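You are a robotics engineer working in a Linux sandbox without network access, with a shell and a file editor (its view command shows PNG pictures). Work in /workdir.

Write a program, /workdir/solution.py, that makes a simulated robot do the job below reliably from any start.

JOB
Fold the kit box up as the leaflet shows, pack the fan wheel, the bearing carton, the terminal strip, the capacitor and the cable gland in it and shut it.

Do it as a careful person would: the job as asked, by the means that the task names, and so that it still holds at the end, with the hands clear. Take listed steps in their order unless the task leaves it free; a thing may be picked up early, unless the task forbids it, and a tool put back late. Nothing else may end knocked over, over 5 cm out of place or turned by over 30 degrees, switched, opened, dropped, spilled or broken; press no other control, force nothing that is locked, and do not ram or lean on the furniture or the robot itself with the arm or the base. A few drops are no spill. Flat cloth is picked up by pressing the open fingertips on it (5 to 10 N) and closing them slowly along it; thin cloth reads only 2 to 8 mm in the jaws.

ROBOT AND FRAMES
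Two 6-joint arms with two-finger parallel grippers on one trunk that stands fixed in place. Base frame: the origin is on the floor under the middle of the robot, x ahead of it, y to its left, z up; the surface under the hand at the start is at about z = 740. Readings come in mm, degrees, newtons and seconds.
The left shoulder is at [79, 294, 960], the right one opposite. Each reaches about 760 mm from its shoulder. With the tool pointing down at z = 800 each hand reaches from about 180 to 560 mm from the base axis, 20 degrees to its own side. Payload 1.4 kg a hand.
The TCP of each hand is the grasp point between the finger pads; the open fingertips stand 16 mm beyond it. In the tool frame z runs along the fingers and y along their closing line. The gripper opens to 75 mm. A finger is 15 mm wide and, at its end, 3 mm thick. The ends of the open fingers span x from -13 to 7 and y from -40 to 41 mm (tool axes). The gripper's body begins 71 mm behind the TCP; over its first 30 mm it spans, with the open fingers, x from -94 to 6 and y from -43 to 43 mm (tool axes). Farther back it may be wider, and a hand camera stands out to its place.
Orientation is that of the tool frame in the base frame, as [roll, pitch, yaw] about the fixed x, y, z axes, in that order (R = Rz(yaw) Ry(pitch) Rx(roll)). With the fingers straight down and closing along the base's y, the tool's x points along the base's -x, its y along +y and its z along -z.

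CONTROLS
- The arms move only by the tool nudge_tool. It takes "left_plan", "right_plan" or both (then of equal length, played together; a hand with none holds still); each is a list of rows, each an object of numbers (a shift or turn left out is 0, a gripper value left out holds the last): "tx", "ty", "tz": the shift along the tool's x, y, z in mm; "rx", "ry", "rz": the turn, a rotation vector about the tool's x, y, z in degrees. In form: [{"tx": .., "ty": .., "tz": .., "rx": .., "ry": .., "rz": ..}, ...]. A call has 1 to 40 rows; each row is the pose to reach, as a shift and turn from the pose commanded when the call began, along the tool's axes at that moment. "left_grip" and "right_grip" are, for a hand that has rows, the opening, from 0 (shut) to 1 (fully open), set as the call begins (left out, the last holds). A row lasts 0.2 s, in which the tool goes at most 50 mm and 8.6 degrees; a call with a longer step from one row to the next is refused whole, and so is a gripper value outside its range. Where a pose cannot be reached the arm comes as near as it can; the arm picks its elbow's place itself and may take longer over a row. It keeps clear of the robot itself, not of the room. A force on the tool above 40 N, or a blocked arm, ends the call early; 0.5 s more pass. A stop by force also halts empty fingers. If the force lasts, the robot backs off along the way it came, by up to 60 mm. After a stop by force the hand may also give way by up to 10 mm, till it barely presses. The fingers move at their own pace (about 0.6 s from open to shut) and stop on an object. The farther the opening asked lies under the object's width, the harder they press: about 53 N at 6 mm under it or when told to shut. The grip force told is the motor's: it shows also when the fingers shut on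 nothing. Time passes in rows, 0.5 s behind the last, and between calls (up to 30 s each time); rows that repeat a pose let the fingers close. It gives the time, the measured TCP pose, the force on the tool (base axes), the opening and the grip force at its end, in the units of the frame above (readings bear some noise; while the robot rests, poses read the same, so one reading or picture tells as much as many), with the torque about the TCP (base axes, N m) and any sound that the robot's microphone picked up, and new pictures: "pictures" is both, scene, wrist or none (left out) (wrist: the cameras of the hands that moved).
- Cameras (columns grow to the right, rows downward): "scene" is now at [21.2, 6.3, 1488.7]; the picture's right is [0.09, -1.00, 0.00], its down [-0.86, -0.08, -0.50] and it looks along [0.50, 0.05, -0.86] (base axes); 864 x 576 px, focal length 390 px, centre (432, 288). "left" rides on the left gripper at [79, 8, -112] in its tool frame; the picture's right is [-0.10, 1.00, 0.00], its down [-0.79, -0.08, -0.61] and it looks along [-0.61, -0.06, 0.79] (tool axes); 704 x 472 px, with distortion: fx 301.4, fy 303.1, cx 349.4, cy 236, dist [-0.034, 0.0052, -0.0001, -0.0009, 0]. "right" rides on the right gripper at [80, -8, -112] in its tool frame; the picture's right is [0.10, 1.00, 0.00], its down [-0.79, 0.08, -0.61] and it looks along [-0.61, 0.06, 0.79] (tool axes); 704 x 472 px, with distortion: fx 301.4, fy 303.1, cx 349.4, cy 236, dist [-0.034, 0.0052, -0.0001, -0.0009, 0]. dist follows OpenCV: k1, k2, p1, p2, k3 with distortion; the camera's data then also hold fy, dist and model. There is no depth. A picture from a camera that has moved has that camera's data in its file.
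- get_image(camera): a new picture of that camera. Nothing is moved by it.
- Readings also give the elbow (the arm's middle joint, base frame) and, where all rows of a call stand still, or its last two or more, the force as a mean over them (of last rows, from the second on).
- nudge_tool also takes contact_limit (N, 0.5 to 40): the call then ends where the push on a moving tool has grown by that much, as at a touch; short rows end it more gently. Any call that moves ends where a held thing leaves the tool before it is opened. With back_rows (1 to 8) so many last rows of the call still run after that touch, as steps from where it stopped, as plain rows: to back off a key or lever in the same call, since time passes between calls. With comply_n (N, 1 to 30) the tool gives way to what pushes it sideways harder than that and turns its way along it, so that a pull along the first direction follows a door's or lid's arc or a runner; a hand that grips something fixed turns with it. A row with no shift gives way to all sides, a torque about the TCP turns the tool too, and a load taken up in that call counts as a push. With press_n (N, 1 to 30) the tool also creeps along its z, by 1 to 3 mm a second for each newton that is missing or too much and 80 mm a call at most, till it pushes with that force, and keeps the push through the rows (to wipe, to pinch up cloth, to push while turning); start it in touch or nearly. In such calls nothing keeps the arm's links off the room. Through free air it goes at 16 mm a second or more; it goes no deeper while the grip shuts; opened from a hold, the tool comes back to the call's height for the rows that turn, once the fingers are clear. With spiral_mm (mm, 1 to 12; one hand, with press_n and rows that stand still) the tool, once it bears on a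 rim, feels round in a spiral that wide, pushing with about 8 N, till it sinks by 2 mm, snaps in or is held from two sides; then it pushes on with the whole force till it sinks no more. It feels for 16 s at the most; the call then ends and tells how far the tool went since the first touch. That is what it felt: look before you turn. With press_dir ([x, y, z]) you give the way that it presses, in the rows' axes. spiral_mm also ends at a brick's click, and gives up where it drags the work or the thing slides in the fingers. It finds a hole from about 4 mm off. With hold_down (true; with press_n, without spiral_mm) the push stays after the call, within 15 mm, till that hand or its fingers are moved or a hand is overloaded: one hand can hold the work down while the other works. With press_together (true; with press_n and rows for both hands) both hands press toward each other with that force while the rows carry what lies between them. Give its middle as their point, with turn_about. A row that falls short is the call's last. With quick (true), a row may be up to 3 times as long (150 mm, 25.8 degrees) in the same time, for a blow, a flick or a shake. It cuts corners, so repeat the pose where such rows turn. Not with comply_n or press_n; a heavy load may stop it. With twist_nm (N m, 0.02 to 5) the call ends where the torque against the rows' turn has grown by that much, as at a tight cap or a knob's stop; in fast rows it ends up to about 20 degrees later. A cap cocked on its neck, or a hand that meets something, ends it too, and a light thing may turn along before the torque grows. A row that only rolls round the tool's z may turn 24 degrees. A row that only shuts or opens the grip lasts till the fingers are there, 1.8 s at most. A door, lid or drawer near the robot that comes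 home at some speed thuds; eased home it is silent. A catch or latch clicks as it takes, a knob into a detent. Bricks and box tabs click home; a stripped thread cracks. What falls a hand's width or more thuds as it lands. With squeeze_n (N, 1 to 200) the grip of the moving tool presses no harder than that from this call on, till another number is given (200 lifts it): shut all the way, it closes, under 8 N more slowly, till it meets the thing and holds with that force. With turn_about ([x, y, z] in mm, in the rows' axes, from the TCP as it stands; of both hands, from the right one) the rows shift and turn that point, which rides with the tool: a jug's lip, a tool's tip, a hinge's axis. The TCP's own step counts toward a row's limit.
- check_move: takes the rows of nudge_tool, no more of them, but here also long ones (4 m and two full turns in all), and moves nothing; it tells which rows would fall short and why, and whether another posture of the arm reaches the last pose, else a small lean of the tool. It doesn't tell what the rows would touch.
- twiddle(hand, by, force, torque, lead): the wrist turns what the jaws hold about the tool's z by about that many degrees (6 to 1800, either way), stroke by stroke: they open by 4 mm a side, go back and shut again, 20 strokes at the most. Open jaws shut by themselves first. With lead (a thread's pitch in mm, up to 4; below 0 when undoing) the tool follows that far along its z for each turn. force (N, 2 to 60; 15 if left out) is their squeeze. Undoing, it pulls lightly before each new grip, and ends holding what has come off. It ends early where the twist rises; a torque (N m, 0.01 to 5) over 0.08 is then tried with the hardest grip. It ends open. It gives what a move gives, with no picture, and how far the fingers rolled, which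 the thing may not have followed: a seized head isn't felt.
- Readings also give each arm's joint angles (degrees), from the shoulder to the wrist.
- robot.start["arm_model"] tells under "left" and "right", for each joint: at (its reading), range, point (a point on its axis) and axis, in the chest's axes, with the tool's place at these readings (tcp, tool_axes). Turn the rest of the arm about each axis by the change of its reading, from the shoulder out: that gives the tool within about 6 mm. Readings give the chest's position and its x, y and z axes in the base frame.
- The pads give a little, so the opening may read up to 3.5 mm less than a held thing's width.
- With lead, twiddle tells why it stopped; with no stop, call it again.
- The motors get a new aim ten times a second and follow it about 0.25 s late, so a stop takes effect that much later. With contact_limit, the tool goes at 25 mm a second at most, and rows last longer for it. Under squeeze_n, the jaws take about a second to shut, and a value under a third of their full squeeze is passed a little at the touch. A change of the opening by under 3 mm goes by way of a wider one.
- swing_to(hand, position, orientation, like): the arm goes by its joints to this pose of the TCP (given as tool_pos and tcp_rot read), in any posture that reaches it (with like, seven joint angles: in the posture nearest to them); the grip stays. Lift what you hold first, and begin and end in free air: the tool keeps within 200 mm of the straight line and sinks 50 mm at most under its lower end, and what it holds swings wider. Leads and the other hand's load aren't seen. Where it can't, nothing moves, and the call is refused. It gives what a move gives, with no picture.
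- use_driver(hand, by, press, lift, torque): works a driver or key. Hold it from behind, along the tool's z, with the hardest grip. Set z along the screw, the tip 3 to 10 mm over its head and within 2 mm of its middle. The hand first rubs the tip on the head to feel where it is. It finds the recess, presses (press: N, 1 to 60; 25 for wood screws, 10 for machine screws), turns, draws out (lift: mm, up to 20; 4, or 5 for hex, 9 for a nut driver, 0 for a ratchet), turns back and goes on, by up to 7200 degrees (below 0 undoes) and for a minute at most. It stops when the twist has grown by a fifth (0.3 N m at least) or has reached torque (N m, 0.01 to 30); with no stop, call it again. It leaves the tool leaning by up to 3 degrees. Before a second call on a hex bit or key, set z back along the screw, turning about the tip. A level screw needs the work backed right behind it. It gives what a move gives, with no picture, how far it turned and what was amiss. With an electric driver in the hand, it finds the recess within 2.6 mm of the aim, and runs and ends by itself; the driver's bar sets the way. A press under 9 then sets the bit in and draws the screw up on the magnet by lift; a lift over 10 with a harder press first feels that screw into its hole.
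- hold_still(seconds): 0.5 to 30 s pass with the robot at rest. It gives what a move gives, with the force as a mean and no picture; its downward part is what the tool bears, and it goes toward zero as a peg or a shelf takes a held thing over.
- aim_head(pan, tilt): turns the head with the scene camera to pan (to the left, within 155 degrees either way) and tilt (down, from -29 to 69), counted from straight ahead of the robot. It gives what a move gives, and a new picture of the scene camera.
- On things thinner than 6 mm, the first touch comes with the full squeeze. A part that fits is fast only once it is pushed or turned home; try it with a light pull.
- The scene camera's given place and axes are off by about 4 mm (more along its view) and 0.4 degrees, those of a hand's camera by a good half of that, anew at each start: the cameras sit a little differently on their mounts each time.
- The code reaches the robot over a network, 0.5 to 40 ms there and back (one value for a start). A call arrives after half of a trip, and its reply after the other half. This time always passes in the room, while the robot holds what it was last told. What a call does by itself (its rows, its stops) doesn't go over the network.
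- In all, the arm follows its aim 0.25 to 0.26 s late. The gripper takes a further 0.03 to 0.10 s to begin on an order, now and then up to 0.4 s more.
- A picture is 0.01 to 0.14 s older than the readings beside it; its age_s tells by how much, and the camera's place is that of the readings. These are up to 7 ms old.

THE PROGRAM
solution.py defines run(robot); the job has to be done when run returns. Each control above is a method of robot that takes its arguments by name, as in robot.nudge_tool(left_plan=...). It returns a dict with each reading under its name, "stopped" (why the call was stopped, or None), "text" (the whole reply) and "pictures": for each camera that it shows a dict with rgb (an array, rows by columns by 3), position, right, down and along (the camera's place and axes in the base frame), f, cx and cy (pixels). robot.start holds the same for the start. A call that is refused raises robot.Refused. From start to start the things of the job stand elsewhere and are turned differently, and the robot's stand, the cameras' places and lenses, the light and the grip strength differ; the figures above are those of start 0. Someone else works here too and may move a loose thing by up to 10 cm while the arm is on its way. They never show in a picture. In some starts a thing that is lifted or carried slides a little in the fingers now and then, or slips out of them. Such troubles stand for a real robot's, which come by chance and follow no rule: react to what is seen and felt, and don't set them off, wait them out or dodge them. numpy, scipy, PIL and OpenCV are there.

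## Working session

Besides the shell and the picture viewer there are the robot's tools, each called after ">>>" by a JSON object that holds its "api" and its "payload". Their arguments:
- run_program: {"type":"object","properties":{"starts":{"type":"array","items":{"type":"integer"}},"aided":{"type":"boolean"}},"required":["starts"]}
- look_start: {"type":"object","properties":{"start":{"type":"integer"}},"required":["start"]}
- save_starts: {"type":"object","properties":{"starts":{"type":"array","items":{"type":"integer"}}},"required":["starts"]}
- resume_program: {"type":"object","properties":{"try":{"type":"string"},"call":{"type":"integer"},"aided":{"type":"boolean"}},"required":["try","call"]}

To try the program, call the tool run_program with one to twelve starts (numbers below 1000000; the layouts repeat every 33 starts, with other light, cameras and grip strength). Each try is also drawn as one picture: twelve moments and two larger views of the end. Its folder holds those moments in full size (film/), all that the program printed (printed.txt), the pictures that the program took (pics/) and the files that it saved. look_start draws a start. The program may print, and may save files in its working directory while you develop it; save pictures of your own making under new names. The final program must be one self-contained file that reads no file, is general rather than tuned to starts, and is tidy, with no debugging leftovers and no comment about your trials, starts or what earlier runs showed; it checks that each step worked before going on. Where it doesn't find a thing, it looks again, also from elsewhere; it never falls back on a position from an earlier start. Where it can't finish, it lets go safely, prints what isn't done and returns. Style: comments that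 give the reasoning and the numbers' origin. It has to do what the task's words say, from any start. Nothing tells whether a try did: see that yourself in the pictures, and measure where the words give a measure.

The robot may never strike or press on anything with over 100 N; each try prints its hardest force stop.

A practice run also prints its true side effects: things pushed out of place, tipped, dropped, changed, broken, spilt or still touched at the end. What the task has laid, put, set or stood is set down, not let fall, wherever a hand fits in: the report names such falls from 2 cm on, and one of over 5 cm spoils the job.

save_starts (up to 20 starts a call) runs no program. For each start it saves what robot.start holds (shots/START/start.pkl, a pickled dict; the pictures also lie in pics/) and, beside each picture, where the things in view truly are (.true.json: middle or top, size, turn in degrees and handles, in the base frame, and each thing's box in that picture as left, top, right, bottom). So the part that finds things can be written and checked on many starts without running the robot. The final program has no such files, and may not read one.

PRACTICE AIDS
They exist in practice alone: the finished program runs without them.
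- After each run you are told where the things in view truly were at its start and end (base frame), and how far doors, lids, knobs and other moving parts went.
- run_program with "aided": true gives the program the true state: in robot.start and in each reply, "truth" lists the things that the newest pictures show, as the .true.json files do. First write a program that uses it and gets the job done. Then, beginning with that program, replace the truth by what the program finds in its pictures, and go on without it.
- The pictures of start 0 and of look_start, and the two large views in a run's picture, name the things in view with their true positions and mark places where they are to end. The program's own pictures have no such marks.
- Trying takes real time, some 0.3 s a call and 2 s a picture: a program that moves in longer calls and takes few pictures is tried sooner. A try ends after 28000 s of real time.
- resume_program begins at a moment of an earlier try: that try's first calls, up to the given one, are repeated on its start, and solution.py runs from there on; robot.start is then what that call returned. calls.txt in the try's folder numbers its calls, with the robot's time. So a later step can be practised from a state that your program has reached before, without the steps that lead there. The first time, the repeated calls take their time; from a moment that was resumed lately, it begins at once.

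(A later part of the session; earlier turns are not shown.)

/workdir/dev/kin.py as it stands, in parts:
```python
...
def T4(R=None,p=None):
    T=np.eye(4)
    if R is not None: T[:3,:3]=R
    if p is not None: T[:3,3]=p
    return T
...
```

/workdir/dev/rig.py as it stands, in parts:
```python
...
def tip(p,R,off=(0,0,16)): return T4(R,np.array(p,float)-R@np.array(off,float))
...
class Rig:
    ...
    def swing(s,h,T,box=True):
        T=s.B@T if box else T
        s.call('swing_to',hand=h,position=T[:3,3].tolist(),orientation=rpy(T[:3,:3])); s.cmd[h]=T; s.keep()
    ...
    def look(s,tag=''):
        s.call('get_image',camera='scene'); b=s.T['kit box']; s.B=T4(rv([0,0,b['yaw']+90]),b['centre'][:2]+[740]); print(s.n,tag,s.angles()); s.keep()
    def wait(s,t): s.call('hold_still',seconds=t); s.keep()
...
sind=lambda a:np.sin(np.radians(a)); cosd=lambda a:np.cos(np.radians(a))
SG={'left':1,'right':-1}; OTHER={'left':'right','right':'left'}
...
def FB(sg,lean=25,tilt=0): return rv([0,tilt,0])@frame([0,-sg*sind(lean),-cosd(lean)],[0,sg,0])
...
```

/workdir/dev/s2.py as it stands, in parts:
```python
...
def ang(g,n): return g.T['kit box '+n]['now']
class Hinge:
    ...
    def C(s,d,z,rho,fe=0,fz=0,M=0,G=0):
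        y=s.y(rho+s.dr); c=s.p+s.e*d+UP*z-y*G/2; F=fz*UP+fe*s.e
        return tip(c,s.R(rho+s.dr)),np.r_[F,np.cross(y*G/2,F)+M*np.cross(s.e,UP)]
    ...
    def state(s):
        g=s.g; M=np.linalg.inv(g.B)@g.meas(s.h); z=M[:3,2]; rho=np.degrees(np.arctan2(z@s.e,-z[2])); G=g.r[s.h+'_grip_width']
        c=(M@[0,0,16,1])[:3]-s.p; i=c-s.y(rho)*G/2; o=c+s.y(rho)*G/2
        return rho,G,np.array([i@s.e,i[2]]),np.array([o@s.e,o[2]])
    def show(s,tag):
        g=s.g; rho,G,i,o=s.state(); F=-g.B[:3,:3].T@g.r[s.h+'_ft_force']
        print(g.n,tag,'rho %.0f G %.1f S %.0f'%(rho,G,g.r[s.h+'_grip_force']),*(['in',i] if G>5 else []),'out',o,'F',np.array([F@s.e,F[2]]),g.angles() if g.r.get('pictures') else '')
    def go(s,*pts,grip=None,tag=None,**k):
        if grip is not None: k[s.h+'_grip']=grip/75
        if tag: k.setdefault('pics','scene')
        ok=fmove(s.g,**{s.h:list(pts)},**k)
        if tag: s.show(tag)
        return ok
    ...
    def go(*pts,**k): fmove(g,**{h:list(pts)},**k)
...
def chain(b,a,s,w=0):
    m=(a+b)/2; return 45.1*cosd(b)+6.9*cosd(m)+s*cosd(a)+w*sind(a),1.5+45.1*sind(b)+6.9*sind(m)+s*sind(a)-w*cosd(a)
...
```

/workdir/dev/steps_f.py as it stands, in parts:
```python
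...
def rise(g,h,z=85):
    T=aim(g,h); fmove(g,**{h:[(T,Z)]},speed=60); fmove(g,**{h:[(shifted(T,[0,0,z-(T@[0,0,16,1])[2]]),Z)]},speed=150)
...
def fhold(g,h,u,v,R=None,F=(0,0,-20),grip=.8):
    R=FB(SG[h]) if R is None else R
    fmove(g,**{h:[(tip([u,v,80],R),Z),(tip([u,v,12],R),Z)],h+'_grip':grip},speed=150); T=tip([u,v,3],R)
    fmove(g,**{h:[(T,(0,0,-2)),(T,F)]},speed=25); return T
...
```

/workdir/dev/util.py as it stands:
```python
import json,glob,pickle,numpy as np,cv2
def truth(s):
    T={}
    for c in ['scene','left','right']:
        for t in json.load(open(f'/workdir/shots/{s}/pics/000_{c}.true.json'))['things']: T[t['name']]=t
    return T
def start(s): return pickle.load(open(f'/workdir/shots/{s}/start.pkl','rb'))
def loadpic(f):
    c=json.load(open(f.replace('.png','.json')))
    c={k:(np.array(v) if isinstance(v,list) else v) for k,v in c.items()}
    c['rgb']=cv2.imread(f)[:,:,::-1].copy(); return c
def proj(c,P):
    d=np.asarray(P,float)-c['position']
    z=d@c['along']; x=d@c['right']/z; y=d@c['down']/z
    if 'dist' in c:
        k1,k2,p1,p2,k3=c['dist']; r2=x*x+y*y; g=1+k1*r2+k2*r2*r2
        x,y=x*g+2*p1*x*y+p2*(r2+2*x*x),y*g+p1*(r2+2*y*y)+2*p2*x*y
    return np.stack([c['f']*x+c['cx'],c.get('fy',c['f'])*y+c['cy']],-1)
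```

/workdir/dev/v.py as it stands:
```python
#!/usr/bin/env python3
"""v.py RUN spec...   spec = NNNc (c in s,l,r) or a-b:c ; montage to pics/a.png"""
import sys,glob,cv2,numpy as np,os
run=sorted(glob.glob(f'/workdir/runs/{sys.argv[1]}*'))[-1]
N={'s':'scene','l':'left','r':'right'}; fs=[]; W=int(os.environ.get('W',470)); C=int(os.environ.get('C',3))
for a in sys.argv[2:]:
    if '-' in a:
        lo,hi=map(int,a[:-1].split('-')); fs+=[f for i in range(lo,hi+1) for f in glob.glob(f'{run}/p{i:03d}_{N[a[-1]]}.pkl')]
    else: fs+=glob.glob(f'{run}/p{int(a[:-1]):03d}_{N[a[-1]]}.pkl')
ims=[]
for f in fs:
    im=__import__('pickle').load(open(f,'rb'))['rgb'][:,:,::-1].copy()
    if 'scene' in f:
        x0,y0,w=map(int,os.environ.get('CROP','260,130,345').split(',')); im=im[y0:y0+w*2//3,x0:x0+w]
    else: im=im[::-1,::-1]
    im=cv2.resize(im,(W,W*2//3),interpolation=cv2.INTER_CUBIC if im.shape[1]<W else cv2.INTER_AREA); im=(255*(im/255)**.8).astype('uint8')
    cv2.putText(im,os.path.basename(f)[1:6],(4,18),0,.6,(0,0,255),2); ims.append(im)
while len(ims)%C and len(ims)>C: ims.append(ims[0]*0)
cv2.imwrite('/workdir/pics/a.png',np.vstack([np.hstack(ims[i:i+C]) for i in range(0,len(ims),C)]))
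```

```bash
cd /workdir; cat > dev/s3.py <<'E'
from s2 import *
def front(g,h='right',V=22):
    sg=SG[h]; o=OTHER[h]; K=Hinge(g,h,(-66.5,sg*V),(-1,0),22); G=48
    g.swing(h,K.C(108,90,0)[0]); g.swing(o,tip([20,-sg*35,90],FB(-sg,27))); fhold(g,o,20,-sg*35,FB(-sg,27),F=(-5,0,-25))
    F=10.5
    K.go(K.C(110,12,0),speed=150,grip=0); K.go(K.C(106,1,0,0,-2),K.C(98.5,1,0,-3,-2),K.C(97.5,1,0,-6,-4),speed=20); K.show('pre')
    d=K.state()[3][0]-3
    P=lambda z,F,fz: K.C(d-97.5+np.sqrt(97.5**2-z*z),z,0,-F,fz)
    K.go(P(1,F,-4),P(6,F,1),P(20,F,0),P(33,F,-1),P(46,F-1,-2),speed=25,tag='lift')
    K.go(K.C(64,62,0,-6,-2),K.C(37,79,0,-4.5,-1),speed=40,tag='60')
    def Q(T,r=33,f=9,b=88):
        dd,z=chain(b,b+T,r,1.5); a=b+T+min(0,(60-T)*.3)
        return K.C(dd+3*max(0,cosd(T)),z,0,-f*sind(a),f*cosd(a),G=-G)
    K.go(K.C(13,81,0,-4.5,-1,G=-G),Q(15,f=5),Q(25,f=8),grip=G,tag='25')
    K.go(Q(45),Q(65),tag='65'); K.go(Q(90),tag='90'); K.go(Q(110),Q(128,36),tag='128',pics='both')
    K.go(K.C(-3.5,24,0,0,-3),grip=0,speed=60,tag='shut'); K.go(K.C(-3.5,14,0,0,-3),tag='down')
    K.go(K.C(-3.5,24,0),grip=30); K.go(K.C(-3.5,90,0),speed=120); g.look('front')
E
cat > solution.py <<'E'
import sys; sys.path.insert(0,'/workdir/dev')
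from s3 import *
def run(robot):
    g=Rig(robot,('049',102)); g.mute=(); g.look('resumed'); assert min(ang(g,'left side'),ang(g,'right side'))>80
    g.mute=('back','side','ear'); front(g)
E
```

```text
(no output)
```

>>> {"api": "resume_program", "payload": {"try": "049_start2", "call": 102, "aided": true}}

```text
start 2: the program ran to its end; ended at 243 s after 18 calls; force stops 0; side effects: kit box is still touched; picture: runs/052_start2/film.png
truly, at the start (base frame, mm): kit box middle [417.0, -13.0, 741.0], turned -98.0 degrees; fan wheel middle [566.0, -423.0, 749.0], turned -169.0 degrees; kit box inside top [418.0, -13.0, 743.0], turned -98.0 degrees; bearing carton middle [265.0, 294.0, 748.0], turned 178.0 degrees; terminal strip middle [558.0, 206.0, 751.0], turned -131.0 degrees; capacitor middle [339.0, 214.0, 749.0], turned 88.0 degrees; cable gland middle [454.0, -399.0, 751.0], turned 80.0 degrees; kit box right front ear middle [307.0, -133.0, 741.0], turned to -0.0 degrees (shut 90.0, open 0.0); kit box left front ear middle [344.0, 132.0, 741.0], turned to -0.0 degrees (shut 90.0, open 0.0); kit box right side middle [398.0, -146.0, 741.0], turned to 0.0 degrees (shut 90.0, open 0.0); kit box front wall middle [328.0, -1.0, 741.0], turned to -0.0 degrees (shut 90.0, open 0.0); kit box wall top middle [303.0, 3.0, 741.0], turned to -0.0 degrees (shut 90.0, open 0.0); kit box inner wall middle [277.0, 6.0, 741.0], turned to -0.0 degrees (shut 90.0, open 0.0); kit box left side middle [435.0, 120.0, 741.0], turned to 0.0 degrees (shut 90.0, open 0.0); kit box right back ear middle [486.0, -158.0, 741.0], turned to 0.0 degrees (shut 90.0, open 0.0); kit box left back ear middle [523.0, 108.0, 741.0], turned to 0.0 degrees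 (shut 90.0, open 0.0)
truly, at the end (base frame, mm): kit box middle [408.0, 3.0, 741.0], turned -90.0 degrees; kit box inside top [409.0, 3.0, 743.0], turned -90.0 degrees; bearing carton middle [265.0, 294.0, 748.0], turned 178.0 degrees; terminal strip middle [558.0, 206.0, 751.0], turned -131.0 degrees; capacitor middle [339.0, 214.0, 749.0], turned 88.0 degrees; kit box left back ear middle [472.0, 90.0, 765.0], turned to 88.3 degrees (shut 90.0, open 0.0); kit box left side middle [409.0, 116.0, 764.0], turned to 86.7 degrees (shut 90.0, open 0.0); kit box right front ear middle [342.0, -81.0, 765.0], turned to 86.2 degrees (shut 90.0, open 0.0); kit box left front ear middle [344.0, 88.0, 766.0], turned to 88.2 degrees (shut 90.0, open 0.0); kit box back wall middle [497.0, 2.0, 742.0], turned to 0.3 degrees (shut 90.0, open 0.0); kit box front wall middle [318.0, 4.0, 742.0], turned to -0.0 degrees (shut 90.0, open 0.0); kit box wall top middle [293.0, 4.0, 742.0], turned to -0.0 degrees (shut 90.0, open 0.0); kit box right side middle [407.0, -110.0, 764.0], turned to 87.4 degrees (shut 90.0, open 0.0); kit box inner wall middle [267.0, 4.0, 742.0], turned to 0.0 degrees (shut 90.0, open 0.0); kit box right back ear middle [470.0, -85.0, 765.0], turned to 89.6 degrees (shut 90.0, open 0.0); kit box lid middle [581.0, 1.0, 742.0], turned to -0.1 degrees (shut 90.0, open 0.0)
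truly, parts that move: kit box right front ear turns from 90 (shut) to 0 (open) degrees: -0 at the start, -0 to 86.2 on the way, 86.2 at the end; kit box left front ear turns from 90 (shut) to 0 (open) degrees: -0 at the start, -0 to 88.2 on the way, 88.2 at the end; kit box right side turns from 90 (shut) to 0 (open) degrees: 0 at the start, 0 to 87.4 on the way, 87.4 at the end; kit box front wall turns from 90 (shut) to 0 (open) degrees: -0 at the start, -0.1 to 0.1 on the way, -0 at the end; kit box wall top turns from 90 (shut) to 0 (open) degrees: -0 at the start, -0 to -0 on the way, -0 at the end; kit box inner wall turns from 90 (shut) to 0 (open) degrees: -0 at the start, -0 to -0 on the way, 0 at the end; kit box left side turns from 90 (shut) to 0 (open) degrees: 0 at the start, 0 to 86.8 on the way, 86.7 at the end; kit box right back ear turns from 90 (shut) to 0 (open) degrees: 0 at the start, 0 to 89.7 on the way, 89.6 at the end
103 resumed box(408,3,0) lbe=94 lfe=88 ls=87 rbe=90 rfe=86 rs=87
109 pre rho -7 G 0.1 S 44 out [68.3  5.8] F [-0.9 -2.1] 
110 lift rho -15 G 0.1 S 45 out [-9.8 61.6] F [-1.5 -0.1] box(408,3,0)
111 60 rho -7 G 0.1 S 45 out [ 6.9 86.2] F [-0.1  0. ] box(408,3,0)
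112 25 rho -10 G 47.8 S 0 in [-51.5  95.4] out [-4.4 87.2] F [-1.4 -0.5] box(408,3,0)
113 65 rho -3 G 47.8 S 0 in [-41.7  56.1] out [ 6.1 53.9] F [ 0.5 -0.1] box(408,3,0)
114 90 rho -1 G 47.7 S 0 in [-37.3  53.3] out [10.4 52.4] F [-2.2 -8.5] box(408,3,0)
115 128 rho -0 G 47.2 S 0 in [-32.9  50.4] out [14.3 50.4] F [ -4.7 -20.4] box(408,3,0)
116 shut rho -5 G 0.1 S 45 out [-26.   46.4] F [ -0.5 -14.3] box(408,3,0)
117 down rho -5 G 0.1 S 44 out [-26.   45.5] F [ -3.2 -18.1] box(408,3,0)
  TXT 119 right row 3 (row 3: the arm would meet the other arm; short by 14.0 mm and 0.0 degrees)
120 front box(408,3,0)
```

```bash
cd /workdir; cat > dev/lg.py <<'E'
import sys,pickle,glob; sys.path.insert(0,'/workdir/dev')
from rig import *
run=sorted(glob.glob(f'/workdir/runs/{sys.argv[1]}*'))[-1]; f=open(run+'/log.pkl','rb'); i=0
lo,hi=map(int,sys.argv[2].split('-'))
while True:
    try: cmd,r=pickle.load(f)
    except EOFError: break
    i+=1
    if lo<=i<=hi:
        o=[]
        for h in H:
            M=T4(Rot.from_euler('xyz',r[h+'_tcp_rot'],degrees=True).as_matrix(),r[h+'_tool_pos'])
            o+=[h[0],(cmd[h]@[0,0,16,1])[:3],(M@[0,0,16,1])[:3],np.array(r[h+'_ft_force'])]
        print(i,r['clock'],*o)
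E
python3 dev/lg.py 052 1-6; python3 dev/lg.py 051 1-6; grep -n "pre" runs/05[01]*/printed.txt
```

```text
1 221.5 l [428.  38. 752.] [428.1  37.1 755.8] [0.5 0.3 0.9] r [233.5 -19.  830. ] [233.4 -18.4 829.2] [1.  0.5 0.9]
2 224.1 l [313.2 108.  676.3] [414.6  42.8 737.3] [ 2.  -0.7 25.2] r [233.5 -19.  830. ] [233.4 -18.5 829.2] [-0.1 -0.2 -1.3]
3 225.2 l [313.2 108.  676.3] [414.5  42.8 737. ] [ 1.  -0.3 25. ] r [231.5 -19.  752. ] [232.7 -19.3 755.1] [-0.2  0.6  0.9]
4 227.2 l [313.2 108.  676.3] [414.6  42.9 737. ] [ 1.1  0.2 25.4] r [278.4 -16.4 744.6] [273.3 -16.2 745.8] [-0.9 -1.3  2.1]
5 231.4 l [313.2 108.  676.3] [414.5  42.8 737. ] [ 1.1  0.9 25.6] r [352.3  -7.5 804.9] [351.4  -8.7 801.6] [-1.5 -0.5  0.1]
6 233.3 l [313.2 108.  676.3] [414.5  42.9 737. ] [ 0.7  1.2 25.4] r [335.2 -13.8 825.9] [334.7 -14.1 826.2] [-0.1 -0.2  0. ]
1 221.6 l [423.  38. 752.] [423.   38.3 755.9] [ 0.  -0.6  1.2] r [233.5 -27.  830. ] [233.7 -27.1 828.6] [ 0.6 -0.6  0. ]
2 224.2 l [319.5 104.3 677.4] [412.3  42.  740. ] [ 0.4 -0.2 25. ] r [233.5 -27.  830. ] [233.8 -27.1 828.6] [0.9 0.  0.2]
3 225.3 l [319.5 104.3 677.4] [411.7  42.7 739. ] [ 0.4  0.7 25.2] r [231.5 -27.  752. ] [233.9 -26.9 755.1] [-0.4 -0.5  1.1]
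4 227.3 l [319.5 104.3 677.4] [411.8  42.6 739. ] [ 1.1 -0.4 25.5] r [278.7 -23.8 745. ] [248.6 -29.1 743. ] [-6.3 -1.   5.3]
5 230.1 l [319.5 104.3 677.4] [417.8  43.  738.8] [ 1.8  1.2 25. ] r [328.9 -10.1 799.8] [267.2 -36.8 773. ] [-10.   -3.1   0.2]
6 234.2 l [319.5 104.3 677.4] [417.9  43.  738.8] [ 2.1  0.7 25.7] r [229.5 -27.  776. ] [228.3 -27.8 774.6] [1.2 1.1 0.1]
runs/050_start2/printed.txt:2:109 pre rho -1 G 0.0 S 44 out [94.1  3.3] F [-6.6 -2.8] 
runs/050_start2/printed.txt:5:114 pre rho -11 G 0.0 S 45 out [94.1  3.1] F [-9.2 -7.5] 
runs/050_start2/printed.txt:8:119 pre rho -12 G 0.0 S 44 out [91.3  3.4] F [-7.4 -3.1] 
runs/050_start2/printed.txt:11:124 pre rho -20 G 0.0 S 45 out [57.7 14.6] F [-0.6  0.1] 
runs/050_start2/printed.txt:14:129 pre rho -17 G 0.0 S 45 out [64.9 10.7] F [ 0.1 -0.3] 
runs/050_start2/printed.txt:17:134 pre rho -19 G 0.0 S 44 out [56.8 13.2] F [-0.3  0.2] 
runs/051_start2/printed.txt:2:109 pre rho -2 G 0.1 S 44 out [93.  3.] F [-6.3 -5.3] 
runs/051_start2/printed.txt:5:115 pre rho -6 G 0.1 S 44 out [91.7  4.1] F [-5.8 -8. ] 
runs/051_start2/printed.txt:8:120 pre rho -12 G 0.1 S 45 out [65.9  8.9] F [-0.1  0.6] 
runs/051_start2/printed.txt:11:125 pre rho -12 G 0.1 S 44 out [65.6  9.2] F [-1.  -0.8] 
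runs/051_start2/printed.txt:14:130 pre rho -4 G 0.1 S 44 out [103.6   2.6] F [-6.5 -7.1] 
```

```bash
cd /workdir; python3 - <<'E'
s=open('dev/s3.py').read()
s=s.replace("K.go(K.C(106,1,0,0,-2),K.C(98.5,1,0,-3,-2),K.C(97.5,1,0,-6,-4),speed=20); K.show('pre')","K.go(K.C(108,1,0,0,-2),K.C(108,1,0,0,-6),K.C(108,1,0,0,-6),K.C(98.5,1,0,-3,-4),K.C(97.5,1,0,-6,-4),speed=20); K.show('pre'); assert K.state()[3][0]>85")
s=s.replace("speed=25,tag='lift')","speed=25,tag='lift'); assert K.state()[3][0]>60")
open('dev/s3.py','w').write(s)
E
```

```text
(no output)
```

>>> {"api": "resume_program", "payload": {"try": "049_start2", "call": 102, "aided": true}}

```text
start 2: the program crashed; ended at 231 s after 8 calls; force stops 0; side effects: kit box is still touched; picture: runs/053_start2/film.png
truly, at the start (base frame, mm): kit box middle [417.0, -13.0, 741.0], turned -98.0 degrees; fan wheel middle [566.0, -423.0, 749.0], turned -169.0 degrees; kit box inside top [418.0, -13.0, 743.0], turned -98.0 degrees; bearing carton middle [265.0, 294.0, 748.0], turned 178.0 degrees; terminal strip middle [558.0, 206.0, 751.0], turned -131.0 degrees; capacitor middle [339.0, 214.0, 749.0], turned 88.0 degrees; cable gland middle [454.0, -399.0, 751.0], turned 80.0 degrees; kit box right front ear middle [307.0, -133.0, 741.0], turned to -0.0 degrees (shut 90.0, open 0.0); kit box left front ear middle [344.0, 132.0, 741.0], turned to -0.0 degrees (shut 90.0, open 0.0); kit box right side middle [398.0, -146.0, 741.0], turned to 0.0 degrees (shut 90.0, open 0.0); kit box front wall middle [328.0, -1.0, 741.0], turned to -0.0 degrees (shut 90.0, open 0.0); kit box wall top middle [303.0, 3.0, 741.0], turned to -0.0 degrees (shut 90.0, open 0.0); kit box inner wall middle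 [277.0, 6.0, 741.0], turned to -0.0 degrees (shut 90.0, open 0.0); kit box left side middle [435.0, 120.0, 741.0], turned to 0.0 degrees (shut 90.0, open 0.0); kit box right back ear middle [486.0, -158.0, 741.0], turned to 0.0 degrees (shut 90.0, open 0.0); kit box left back ear middle [523.0, 108.0, 741.0], turned to 0.0 degrees (shut 90.0, open 0.0)
truly, at the end (base frame, mm): kit box middle [415.0, 1.0, 741.0], turned -88.0 degrees; fan wheel middle [566.0, -423.0, 749.0], turned -169.0 degrees; kit box inside top [416.0, 1.0, 743.0], turned -88.0 degrees; bearing carton middle [265.0, 294.0, 748.0], turned 178.0 degrees; terminal strip middle [558.0, 206.0, 751.0], turned -131.0 degrees; capacitor middle [339.0, 214.0, 749.0], turned 88.0 degrees; kit box left back ear middle [475.0, 91.0, 765.0], turned to 88.5 degrees (shut 90.0, open 0.0); kit box left side middle [410.0, 113.0, 764.0], turned to 86.7 degrees (shut 90.0, open 0.0); kit box wall top middle [300.0, -4.0, 742.0], turned to -0.1 degrees (shut 90.0, open 0.0); kit box front wall middle [325.0, -3.0, 742.0], turned to 0.1 degrees (shut 90.0, open 0.0); kit box inner wall middle [274.0, -5.0, 742.0], turned to -0.1 degrees (shut 90.0, open 0.0); kit box left front ear middle [347.0, 82.0, 766.0], turned to 88.2 degrees (shut 90.0, open 0.0); kit box right front ear middle [353.0, -86.0, 765.0], turned to 86.1 degrees (shut 90.0, open 0.0); kit box back wall middle [504.0, 4.0, 742.0], turned to 0.3 degrees (shut 90.0, open 0.0); kit box right back ear middle [481.0, -84.0, 765.0], turned to 89.6 degrees (shut 90.0, open 0.0); kit box right side middle [419.0, -112.0, 764.0], turned to 87.3 degrees (shut 90.0, open 0.0)
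truly, parts that move: kit box right front ear turns from 90 (shut) to 0 (open) degrees: -0 at the start, -0 to 86.2 on the way, 86.1 at the end; kit box left front ear turns from 90 (shut) to 0 (open) degrees: -0 at the start, -0 to 88.2 on the way, 88.2 at the end; kit box right side turns from 90 (shut) to 0 (open) degrees: 0 at the start, 0 to 87.4 on the way, 87.3 at the end; kit box front wall turns from 90 (shut) to 0 (open) degrees: -0 at the start, -0 to 0.1 on the way, 0.1 at the end; kit box wall top turns from 90 (shut) to 0 (open) degrees: -0 at the start, -0.1 to -0 on the way, -0.1 at the end; kit box inner wall turns from 90 (shut) to 0 (open) degrees: -0 at the start, -0.1 to -0 on the way, -0.1 at the end; kit box left side turns from 90 (shut) to 0 (open) degrees: 0 at the start, 0 to 86.8 on the way, 86.7 at the end; kit box right back ear turns from 90 (shut) to 0 (open) degrees: 0 at the start, 0 to 89.7 on the way, 89.6 at the end
103 resumed box(408,3,0) lbe=94 lfe=88 ls=87 rbe=90 rfe=86 rs=87
109 pre rho -2 G 0.0 S 44 out [92.5  3.3] F [-5.8 -5.3] 
110 lift rho -12 G 0.0 S 45 out [23.8 59.8] F [-0.2  1.1] box(415,1,2)
Traceback (most recent call last):
  File "solution.py", line 5, in run
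    g.mute=('back','side','ear'); front(g)
                                  ~~~~~^^^
  File "/workdir/dev/s3.py", line 9, in front
    K.go(P(1,F,-4),P(6,F,1),P(20,F,0),P(33,F,-1),P(46,F-1,-2),speed=25,tag='lift'); assert K.state()[3][0]>60
                                                                                           ^^^^^^^^^^^^^^^^^^
AssertionError
```

```bash
cd /workdir; cat > dev/s3.py <<'E'
from s2 import *
def about(p,w): 
    R=rv(w); p=np.array(p,float); return T4(R,p-R@p)
def tip_tray(g,e,h='left',top=45,t0=10,t=3):
    """hold the front (e=-1) or back (e=1) wall down and tip the tray over it"""
    sg=SG[h]; o=OTHER[h]; K=Hinge(g,h,(-e*25,sg*111.5),(0,sg)); R=FB(-sg,25)
    P=lambda z: about([-e*25,0,20],[0,-e*t0,0])@K.C(2,z,0)[0]
    g.swing(h,P(85)); g.swing(o,tip([e*82,-sg*30,90],R)); fhold(g,o,e*82,-sg*30,R,F=(0,0,-22),grip=0)
    K.go((P(20),Z),grip=35,speed=120); K.go((P(20),Z),grip=0)
    A=lambda a,f: (about([e*66.5,0,1.5],[0,e*a,0])@P(20),f*np.array([e*sind(a+12),0,cosd(a+12)]))
    K.go(A(5,2),A(15,3.5),*[A(a,3.5) for a in np.linspace(25,top,4)],speed=80,tag='tipped'); g.wait(t)
    K.go(*[A(a,2) for a in np.linspace(top,top*.6,3)],speed=80); rise(g,o,100)
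    K.go(*[A(a,0) for a in np.linspace(top*.5,0,4)],speed=80); K.go(A(0,0),grip=30); K.go((P(90),Z),speed=150); g.look('down')
def front(g,h='right',V=25):
    sg=SG[h]; o=OTHER[h]; K=Hinge(g,h,(-66.5,sg*V),(-1,0),22); G=48
    g.swing(h,K.C(108,90,0)[0]); g.swing(o,tip([25,-sg*35,90],FB(-sg,27))); fhold(g,o,25,-sg*35,FB(-sg,27),F=(-4,0,-25),grip=.4)
    K.go(K.C(108,22,-12),speed=150,grip=0)
    K.go(K.C(92,24,-12,-2),K.C(82,40,-12,-5,2),K.C(63,62,-8,-5,1),K.C(37,79,0,-4.5,0),speed=40,tag='60')
    def Q(T,r=33,f=9,b=88):
        dd,z=chain(b,b+T,r,1.5); a=b+T+min(0,(60-T)*.3)
        return K.C(dd+3*max(0,cosd(T)),z,0,-f*sind(a),f*cosd(a),G=-G)
    K.go(K.C(13,81,0,-4.5,-1,G=-G),Q(15,f=5),Q(25,f=8),grip=G,tag='25')
    K.go(Q(45),Q(65),tag='65'); K.go(Q(90),tag='90'); K.go(Q(110),Q(128,36),tag='128',pics='both')
    K.go(K.C(-3.5,24,0,0,-3),grip=0,speed=60,tag='shut'); K.go(K.C(-3.5,14,0,0,-3),tag='down')
    K.go(K.C(-3.5,24,0),grip=30); K.go(K.C(-3.5,65,0),speed=120); g.look('front')
E
cat > solution.py <<'E'
import sys; sys.path.insert(0,'/workdir/dev')
from s3 import *
def run(robot):
    g=Rig(robot,('049',102)); g.mute=(); g.look('resumed'); assert min(ang(g,'left side'),ang(g,'right side'))>80
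    g.mute=('back','side','ear'); tip_tray(g,-1); assert ang(g,'front wall')>15; front(g)
E
```

```text
(no output)
```

>>> {"api": "resume_program", "payload": {"try": "049_start2", "call": 102, "aided": true}}

```text
start 2: the program ran to its end; ended at 263 s after 31 calls; force stops 0; side effects: kit box is still touched; kit box inner is still touched; picture: runs/054_start2/film.png
truly, at the start (base frame, mm): kit box middle [417.0, -13.0, 741.0], turned -98.0 degrees; fan wheel middle [566.0, -423.0, 749.0], turned -169.0 degrees; kit box inside top [418.0, -13.0, 743.0], turned -98.0 degrees; bearing carton middle [265.0, 294.0, 748.0], turned 178.0 degrees; terminal strip middle [558.0, 206.0, 751.0], turned -131.0 degrees; capacitor middle [339.0, 214.0, 749.0], turned 88.0 degrees; cable gland middle [454.0, -399.0, 751.0], turned 80.0 degrees; kit box right front ear middle [307.0, -133.0, 741.0], turned to -0.0 degrees (shut 90.0, open 0.0); kit box left front ear middle [344.0, 132.0, 741.0], turned to -0.0 degrees (shut 90.0, open 0.0); kit box right side middle [398.0, -146.0, 741.0], turned to 0.0 degrees (shut 90.0, open 0.0); kit box front wall middle [328.0, -1.0, 741.0], turned to -0.0 degrees (shut 90.0, open 0.0); kit box wall top middle [303.0, 3.0, 741.0], turned to -0.0 degrees (shut 90.0, open 0.0); kit box inner wall middle [277.0, 6.0, 741.0], turned to -0.0 degrees (shut 90.0, open 0.0); kit box left side middle [435.0, 120.0, 741.0], turned to 0.0 degrees (shut 90.0, open 0.0); kit box right back ear middle [486.0, -158.0, 741.0], turned to 0.0 degrees (shut 90.0, open 0.0); kit box left back ear middle [523.0, 108.0, 741.0], turned to 0.0 degrees (shut 90.0, open 0.0)
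truly, at the end (base frame, mm): kit box middle [406.0, 5.0, 741.0], turned -89.0 degrees; kit box inside top [407.0, 6.0, 743.0], turned -89.0 degrees; bearing carton middle [265.0, 294.0, 748.0], turned 178.0 degrees; terminal strip middle [558.0, 206.0, 751.0], turned -131.0 degrees; capacitor middle [339.0, 214.0, 749.0], turned 88.0 degrees; kit box inner wall middle [352.0, 5.0, 797.0], turned to 5.7 degrees (shut 90.0, open 0.0); kit box wall top middle [329.0, 5.0, 786.0], turned to 76.6 degrees (shut 90.0, open 0.0); kit box left back ear middle [467.0, 94.0, 765.0], turned to 92.5 degrees (shut 90.0, open 0.0); kit box left side middle [404.0, 118.0, 764.0], turned to 86.8 degrees (shut 90.0, open 0.0); kit box front wall middle [332.0, 5.0, 763.0], turned to 73.2 degrees (shut 90.0, open 0.0); kit box right front ear middle [342.0, -79.0, 765.0], turned to 87.9 degrees (shut 90.0, open 0.0); kit box back wall middle [495.0, 6.0, 741.0], turned to 0.3 degrees (shut 90.0, open 0.0); kit box left front ear middle [341.0, 89.0, 766.0], turned to 88.3 degrees (shut 90.0, open 0.0); kit box right side middle [407.0, -107.0, 764.0], turned to 87.7 degrees (shut 90.0, open 0.0); kit box right back ear middle [470.0, -81.0, 765.0], turned to 89.6 degrees (shut 90.0, open 0.0); kit box lid middle [579.0, 7.0, 742.0], turned to -0.1 degrees (shut 90.0, open 0.0)
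truly, parts that move: kit box right front ear turns from 90 (shut) to 0 (open) degrees: -0 at the start, -0 to 105.6 on the way, 87.9 at the end; kit box left front ear turns from 90 (shut) to 0 (open) degrees: -0 at the start, -0 to 94 on the way, 88.3 at the end; kit box right side turns from 90 (shut) to 0 (open) degrees: 0 at the start, 0 to 91.9 on the way, 87.7 at the end; kit box front wall turns from 90 (shut) to 0 (open) degrees: -0 at the start, -0.1 to 90.7 on the way, 73.2 at the end; kit box wall top turns from 90 (shut) to 0 (open) degrees: -0 at the start, -0 to 93.9 on the way, 76.6 at the end; kit box inner wall turns from 90 (shut) to 0 (open) degrees: -0 at the start, -0 to 12.8 on the way, 5.7 at the end; kit box left side turns from 90 (shut) to 0 (open) degrees: 0 at the start, 0 to 89.3 on the way, 86.8 at the end; kit box right back ear turns from 90 (shut) to 0 (open) degrees: 0 at the start, 0 to 89.7 on the way, 89.6 at the end
103 resumed box(408,3,0) lbe=94 lfe=88 ls=87 rbe=90 rfe=86 rs=87
110 tipped rho -2 G 2.2 S 58 out [-5.1 89. ] F [ 0.5 -6.8] box(389,3,0) tilt44 fw=44
118 down box(406,5,1) fw=22
124 60 rho -5 G 0.0 S 41 out [19.  85.6] F [-1.7 -0.9] box(405,6,1) fw=71 iw=7.1 wt=8.3
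125 25 rho -3 G 48.0 S 0 in [-19.2  85.6] out [28.7 83.1] F [-4.5  1.1] box(406,5,1) fw=91 iw=12 wt=15
126 65 rho -2 G 47.9 S 0 in [-36.   67.3] out [11.9 65.9] F [-2.5 -4.4] box(406,5,1) fw=91 iw=13 wt=52
127 90 rho -1 G 48.4 S 0 in [-38.6  56.1] out [ 9.8 55.4] F [-1.4 -7.3] box(406,5,1) fw=90 iw=13 wt=69
128 128 rho -1 G 48.0 S 0 in [-35.3  53. ] out [12.7 52.6] F [ -4.1 -20.6] box(406,5,1) fw=90 iw=12 wt=72
129 shut rho -2 G 0.0 S 44 out [-12.1  49.5] F [ -1.5 -16.9] box(406,5,1) fw=91 iw=3.1 wt=88
130 down rho -2 G 0.0 S 44 out [-12.   48.8] F [ -2.3 -19.7] box(406,5,1) fw=91 iw=3.1 wt=90
133 front box(406,5,1) fw=73 iw=5.7 wt=77
```

```bash
cd /workdir; CROP=330,180,240 W=600 C=2 python3 dev/v.py 054 128r 128s
```

```text
(no output)
```

View /workdir/pics/a.png

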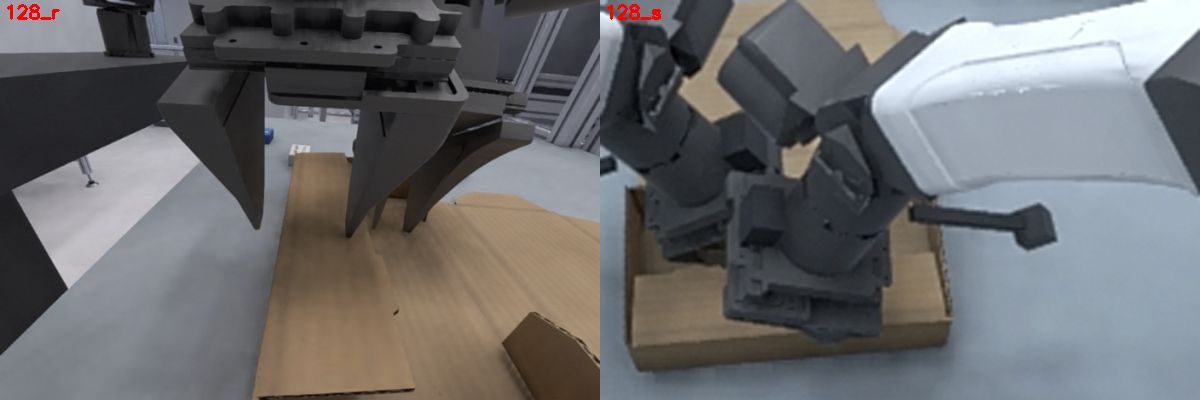

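```bash
cd /workdir; python3 - <<'E'
s=open('dev/s3.py').read()
s=s.replace("g.swing(o,tip([25,-sg*35,90],FB(-sg,27))); fhold(g,o,25,-sg*35,FB(-sg,27),F=(-4,0,-25),grip=.4)","g.swing(o,tip([30,-sg*35,90],FB(-sg,27))); fhold(g,o,30,-sg*35,FB(-sg,27),F=(-3,0,-23),grip=.3)")
s=s.replace("K.go(Q(45),Q(65),tag='65'); K.go(Q(90),tag='90'); K.go(Q(110),Q(128,36),tag='128',pics='both')","K.go(Q(45),Q(65),tag='65'); rise(g,o); g.swing(o,tip([0,-sg*170,110],FB(-sg))); K.go(Q(90),tag='90'); K.go(Q(110),tag='110'); K.go(Q(128,36),tag='128',pics='both')")
open('dev/s3.py','w').write(s)
E
cat > solution.py <<'E'
import sys; sys.path.insert(0,'/workdir/dev')
from s3 import *
def run(robot):
    g=Rig(robot,('054',118)); g.mute=(); g.look('resumed'); assert min(ang(g,'left side'),ang(g,'right side'))>80
    g.mute=('back','side'); assert ang(g,'front wall')>15; front(g)
E
```

```text
(no output)
```

>>> {"api": "resume_program", "payload": {"try": "054_start2", "call": 118, "aided": true}}

```text
start 2: the program ran to its end; ended at 268 s after 20 calls; force stops 0; side effects: kit box front is still touched; kit box inner is still touched; picture: runs/055_start2/film.png
truly, at the start (base frame, mm): kit box middle [417.0, -13.0, 741.0], turned -98.0 degrees; fan wheel middle [566.0, -423.0, 749.0], turned -169.0 degrees; kit box inside top [418.0, -13.0, 743.0], turned -98.0 degrees; bearing carton middle [265.0, 294.0, 748.0], turned 178.0 degrees; terminal strip middle [558.0, 206.0, 751.0], turned -131.0 degrees; capacitor middle [339.0, 214.0, 749.0], turned 88.0 degrees; cable gland middle [454.0, -399.0, 751.0], turned 80.0 degrees; kit box right front ear middle [307.0, -133.0, 741.0], turned to -0.0 degrees (shut 90.0, open 0.0); kit box left front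 ear middle [344.0, 132.0, 741.0], turned to -0.0 degrees (shut 90.0, open 0.0); kit box right side middle [398.0, -146.0, 741.0], turned to 0.0 degrees (shut 90.0, open 0.0); kit box front wall middle [328.0, -1.0, 741.0], turned to -0.0 degrees (shut 90.0, open 0.0); kit box wall top middle [303.0, 3.0, 741.0], turned to -0.0 degrees (shut 90.0, open 0.0); kit box inner wall middle [277.0, 6.0, 741.0], turned to -0.0 degrees (shut 90.0, open 0.0); kit box left side middle [435.0, 120.0, 741.0], turned to 0.0 degrees (shut 90.0, open 0.0); kit box right back ear middle [486.0, -158.0, 741.0], turned to 0.0 degrees (shut 90.0, open 0.0); kit box left back ear middle [523.0, 108.0, 741.0], turned to 0.0 degrees (shut 90.0, open 0.0)
truly, at the end (base frame, mm): kit box middle [393.0, -5.0, 767.0], turned -93.0 degrees; kit box inside top [395.0, -5.0, 768.0], turned -93.0 degrees; bearing carton middle [265.0, 294.0, 748.0], turned 178.0 degrees; terminal strip middle [558.0, 206.0, 751.0], turned -131.0 degrees; capacitor middle [339.0, 214.0, 749.0], turned 88.0 degrees; kit box wall top middle [334.0, -2.0, 821.0], turned to 81.4 degrees (shut 90.0, open 0.0); kit box inner wall middle [351.0, -3.0, 804.0], turned to 56.2 degrees (shut 90.0, open 0.0); kit box front wall middle [329.0, -1.0, 798.0], turned to 86.5 degrees (shut 90.0, open 0.0); kit box right front ear middle [328.0, -85.0, 798.0], turned to 89.3 degrees (shut 90.0, open 0.0); kit box right side middle [390.0, -117.0, 790.0], turned to 88.8 degrees (shut 90.0, open 0.0); kit box left side middle [402.0, 107.0, 790.0], turned to 88.8 degrees (shut 90.0, open 0.0); kit box left front ear middle [338.0, 82.0, 798.0], turned to 89.3 degrees (shut 90.0, open 0.0); kit box right back ear middle [454.0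, -95.0, 782.0], turned to 89.1 degrees (shut 90.0, open 0.0); kit box left back ear middle [462.0, 78.0, 782.0], turned to 92.4 degrees (shut 90.0, open 0.0); kit box back wall middle [481.0, -10.0, 756.0], turned to 1.5 degrees (shut 90.0, open 0.0); kit box left lid wing middle [575.0, 109.0, 749.0], turned to 0.0 degrees (shut 90.0, open 0.0)
truly, parts that move: kit box right front ear turns from 90 (shut) to 0 (open) degrees: -0 at the start, -0 to 105.6 on the way, 89.3 at the end; kit box left front ear turns from 90 (shut) to 0 (open) degrees: -0 at the start, -0 to 93.7 on the way, 89.3 at the end; kit box right side turns from 90 (shut) to 0 (open) degrees: 0 at the start, 0 to 91.9 on the way, 88.8 at the end; kit box front wall turns from 90 (shut) to 0 (open) degrees: -0 at the start, -0.1 to 90.7 on the way, 86.5 at the end; kit box wall top turns from 90 (shut) to 0 (open) degrees: -0 at the start, -0 to 98.6 on the way, 81.4 at the end; kit box inner wall turns from 90 (shut) to 0 (open) degrees: -0 at the start, -0 to 73.5 on the way, 56.2 at the end; kit box left side turns from 90 (shut) to 0 (open) degrees: 0 at the start, 0 to 90.5 on the way, 88.8 at the end; kit box right back ear turns from 90 (shut) to 0 (open) degrees: 0 at the start, 0 to 89.7 on the way, 89.1 at the end
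119 resumed box(406,5,1) fw=22 lbe=92 lfe=87 ls=87 rbe=90 rfe=86 rs=88
125 60 rho -4 G 0.2 S 41 out [18.7 85.4] F [-1.6  0. ] box(406,6,1) fw=71 iw=7.1 lfe=87 rfe=88 wt=8.2
126 25 rho -3 G 47.6 S 0 in [-18.7  85.5] out [28.9 83.2] F [-4.8 -0.4] box(406,5,1) fw=91 iw=11 lfe=91 rfe=91 wt=14
127 65 rho -2 G 47.9 S 0 in [-36.4  66.8] out [11.4 65.4] F [-2. -4.] box(406,5,1) fw=91 iw=13 lfe=92 rfe=92 wt=53
131 90 rho -1 G 48.4 S 0 in [-41.3  52.4] out [ 7.1 51.3] F [-0.3 -5.5] box(409,5,1) fw=91 iw=11 lfe=94 rfe=93 wt=76
132 110 rho 0 G 48.4 S 0 in [-34.2  37.6] out [14.2 37.9] F [ 1.8 -6.4] box(404,1,1) fw=91 iw=13 lfe=93 rfe=92 wt=98
133 128 rho 1 G 48.4 S 0 in [-27.6  28.9] out [20.8 30.1] F [ 1.  -7.6] box(404,1,1) fw=91 iw=31 lfe=92 rfe=92 wt=99
134 shut rho -1 G 14.7 S 46 in [-15.   29.9] out [-0.3 29.6] F [-1.4 -3.5] box(407,-2,-3) fw=90 iw=73 lfe=90 rfe=90 wt=88
135 down rho -1 G 14.6 S 45 in [-15.4  29.3] out [-0.8 29. ] F [ -3.4 -14.1] box(407,-2,-3) fw=90 iw=74 lfe=90 rfe=90 wt=88
138 front box(393,-5,-3) tilt7 fw=86 iw=56 lfe=89 rfe=89 wt=81
```

```bash
cd /workdir; cat > solution.py <<'E'
import sys; sys.path.insert(0,'/workdir/dev')
from s3 import *
def run(robot):
    g=Rig(robot,('055',133)); g.mute=('back','side','ear'); g.look('resumed')
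    K=Hinge(g,'right',(-66.5,-25),(-1,0),22)
    K.go(K.C(-8,28,0,0,-5),grip=24,speed=60,tag='24')
    K.go(K.C(-8,10,0,0,-8),tag='down')
    K.go(K.C(-4,10,0,0,-3),grip=0,tag='shut',pics='both'); print(g.r['text'][-300:])
    K.go(K.C(-4,12,0),grip=45,tag='open'); K.go(K.C(-3.5,65,0),speed=120); g.look('front')
E
```

```text
(no output)
```

>>> {"api": "resume_program", "payload": {"try": "055_start2", "call": 133, "aided": true}}

```text
start 2: the program ran to its end; ended at 270 s after 7 calls; force stops 0; side effects: none; picture: runs/056_start2/film.png
truly, at the start (base frame, mm): kit box middle [417.0, -13.0, 741.0], turned -98.0 degrees; fan wheel middle [566.0, -423.0, 749.0], turned -169.0 degrees; kit box inside top [418.0, -13.0, 743.0], turned -98.0 degrees; bearing carton middle [265.0, 294.0, 748.0], turned 178.0 degrees; terminal strip middle [558.0, 206.0, 751.0], turned -131.0 degrees; capacitor middle [339.0, 214.0, 749.0], turned 88.0 degrees; cable gland middle [454.0, -399.0, 751.0], turned 80.0 degrees; kit box right front ear middle [307.0, -133.0, 741.0], turned to -0.0 degrees (shut 90.0, open 0.0); kit box left front ear middle [344.0, 132.0, 741.0], turned to -0.0 degrees (shut 90.0, open 0.0); kit box right side middle [398.0, -146.0, 741.0], turned to 0.0 degrees (shut 90.0, open 0.0); kit box front wall middle [328.0, -1.0, 741.0], turned to -0.0 degrees (shut 90.0, open 0.0); kit box wall top middle [303.0, 3.0, 741.0], turned to -0.0 degrees (shut 90.0, open 0.0); kit box inner wall middle [277.0, 6.0, 741.0], turned to -0.0 degrees (shut 90.0, open 0.0); kit box left side middle [435.0, 120.0, 741.0], turned to 0.0 degrees (shut 90.0, open 0.0); kit box right back ear middle [486.0, -158.0, 741.0], turned to 0.0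 degrees (shut 90.0, open 0.0); kit box left back ear middle [523.0, 108.0, 741.0], turned to 0.0 degrees (shut 90.0, open 0.0)
truly, at the end (base frame, mm): kit box middle [414.0, -3.0, 742.0], turned -93.0 degrees; kit box inside top [415.0, -3.0, 743.0], turned -93.0 degrees; bearing carton middle [265.0, 294.0, 748.0], turned 178.0 degrees; terminal strip middle [558.0, 206.0, 751.0], turned -131.0 degrees; capacitor middle [339.0, 214.0, 749.0], turned 88.0 degrees; kit box inner wall middle [339.0, 2.0, 797.0], turned to 35.0 degrees (shut 90.0, open 0.0); kit box wall top middle [320.0, 3.0, 780.0], turned to 54.3 degrees (shut 90.0, open 0.0); kit box right front ear middle [344.0, -83.0, 765.0], turned to 86.4 degrees (shut 90.0, open 0.0); kit box front wall middle [333.0, 2.0, 759.0], turned to 52.1 degrees (shut 90.0, open 0.0); kit box right side middle [407.0, -115.0, 764.0], turned to 87.6 degrees (shut 90.0, open 0.0); kit box left side middle [420.0, 110.0, 764.0], turned to 86.7 degrees (shut 90.0, open 0.0); kit box left front ear middle [355.0, 85.0, 766.0], turned to 88.2 degrees (shut 90.0, open 0.0); kit box right back ear middle [472.0, -93.0, 765.0], turned to 89.0 degrees (shut 90.0, open 0.0); kit box left back ear middle [481.0, 81.0, 765.0], turned to 92.3 degrees (shut 90.0, open 0.0); kit box back wall middle [503.0, -8.0, 742.0], turned to 0.0 degrees (shut 90.0, open 0.0); kit box left lid wing middle [597.0, 110.0, 742.0], turned to 0.0 degrees (shut 90.0, open 0.0)
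truly, parts that move: kit box right front ear turns from 90 (shut) to 0 (open) degrees: -0 at the start, -0 to 93.3 on the way, 86.4 at the end; kit box left front ear turns from 90 (shut) to 0 (open) degrees: -0 at the start, -0 to 93.7 on the way, 88.2 at the end; kit box right side turns from 90 (shut) to 0 (open) degrees: 0 at the start, 0 to 90.4 on the way, 87.6 at the end; kit box front wall turns from 90 (shut) to 0 (open) degrees: -0 at the start, -0 to 90.7 on the way, 52.1 at the end; kit box wall top turns from 90 (shut) to 0 (open) degrees: -0 at the start, -0 to 98.6 on the way, 54.3 at the end; kit box inner wall turns from 90 (shut) to 0 (open) degrees: -0 at the start, -0 to 73 on the way, 35 at the end; kit box left side turns from 90 (shut) to 0 (open) degrees: 0 at the start, 0 to 90.5 on the way, 86.7 at the end; kit box right back ear turns from 90 (shut) to 0 (open) degrees: 0 at the start, 0 to 89.6 on the way, 89 at the end
134 resumed box(404,1,1) fw=91 iw=31 wt=99
STOP 135 stopped in row 2 (right hand): the held thing left the tool; the commanded pose is now the measured one
135 24 rho 1 G 24.7 S 6 in [-18.5  29. ] out [ 6.2 29.4] F [-0.2 -0.8] box(398,-3,-2) fw=91 iw=45 wt=98
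STOP 136 stopped in row 2 (right hand): the held thing left the tool; the commanded pose is now the measured one
136 down rho 1 G 27.1 S 5 in [-22.8  30.1] out [ 4.3 30.3] F [ 1.  -0.8] box(400,-2,-3) fw=90 iw=42 wt=96
137 shut rho -2 G 14.5 S 52 in [-20.   29.3] out [-5.5 28.8] F [ -2.5 -14.2] box(411,-2,-4) fw=89 iw=73 wt=89
right_joint angles: [41.4, 32.3, 0.0, 110.4, 20.7, 74.3, -48.1]
right_elbow: [182.6, -194.7, 1181.2]
right joints allow a turn about the tool's z of: [170.0, -70.0]
chest position: [-0.2, -0.1, 960.0]
chest axes: [[1.0, 0.0, 0.0003], [0.0, 1.0, 0.0], [-0.0003, 0.0, 1.0]]
head pan, tilt: [-4.5, 62.0]
138 open rho -0 G 45.5 S 0 in [-26.9  14.6] out [18.6 14.4] F [1.2 0.4] box(413,-3,-3) fw=54 iw=35 wt=54
140 front box(414,-3,-3) fw=52 iw=35 wt=54
```

```bash
cd /workdir; python3 - <<'E'
s=open('dev/s3.py').read()
i=s.index("    K.go(Q(45),Q(65)")
s=s[:i]+"""    K.go(Q(45),Q(65),Q(90),Q(110),Q(128,36),tag='128')
    K.go(K.C(-27,18,0,4,-8,G=-G),K.C(-25,11,0,6,-8,G=-G),tag='low')
    K.go(K.C(-4,11,0,0,-2),grip=0,speed=60,tag='shut',pics='both'); g.wait(1); K.show('w')
    K.go(K.C(-4,12,0),grip=35,tag='open'); rise(g,o); g.swing(o,tip([0,-sg*170,110],FB(-sg))); K.go(K.C(-3.5,75,0),speed=120); g.look('front')
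"""
s=s.replace("[30,-sg*35,90]","[36,-sg*35,90]").replace("fhold(g,o,30,-sg*35,FB(-sg,27),F=(-3,0,-23),grip=.3)","fhold(g,o,36,-sg*35,FB(-sg,27),F=(-2,0,-23),grip=.15)")
open('dev/s3.py','w').write(s)
E
cat > solution.py <<'E'
import sys; sys.path.insert(0,'/workdir/dev')
from s3 import *
def run(robot):
    g=Rig(robot,('054',118)); g.mute=(); g.look('resumed'); assert min(ang(g,'left side'),ang(g,'right side'))>80
    g.mute=('back','side'); assert ang(g,'front wall')>15; front(g)
E
```

```text
(no output)
```

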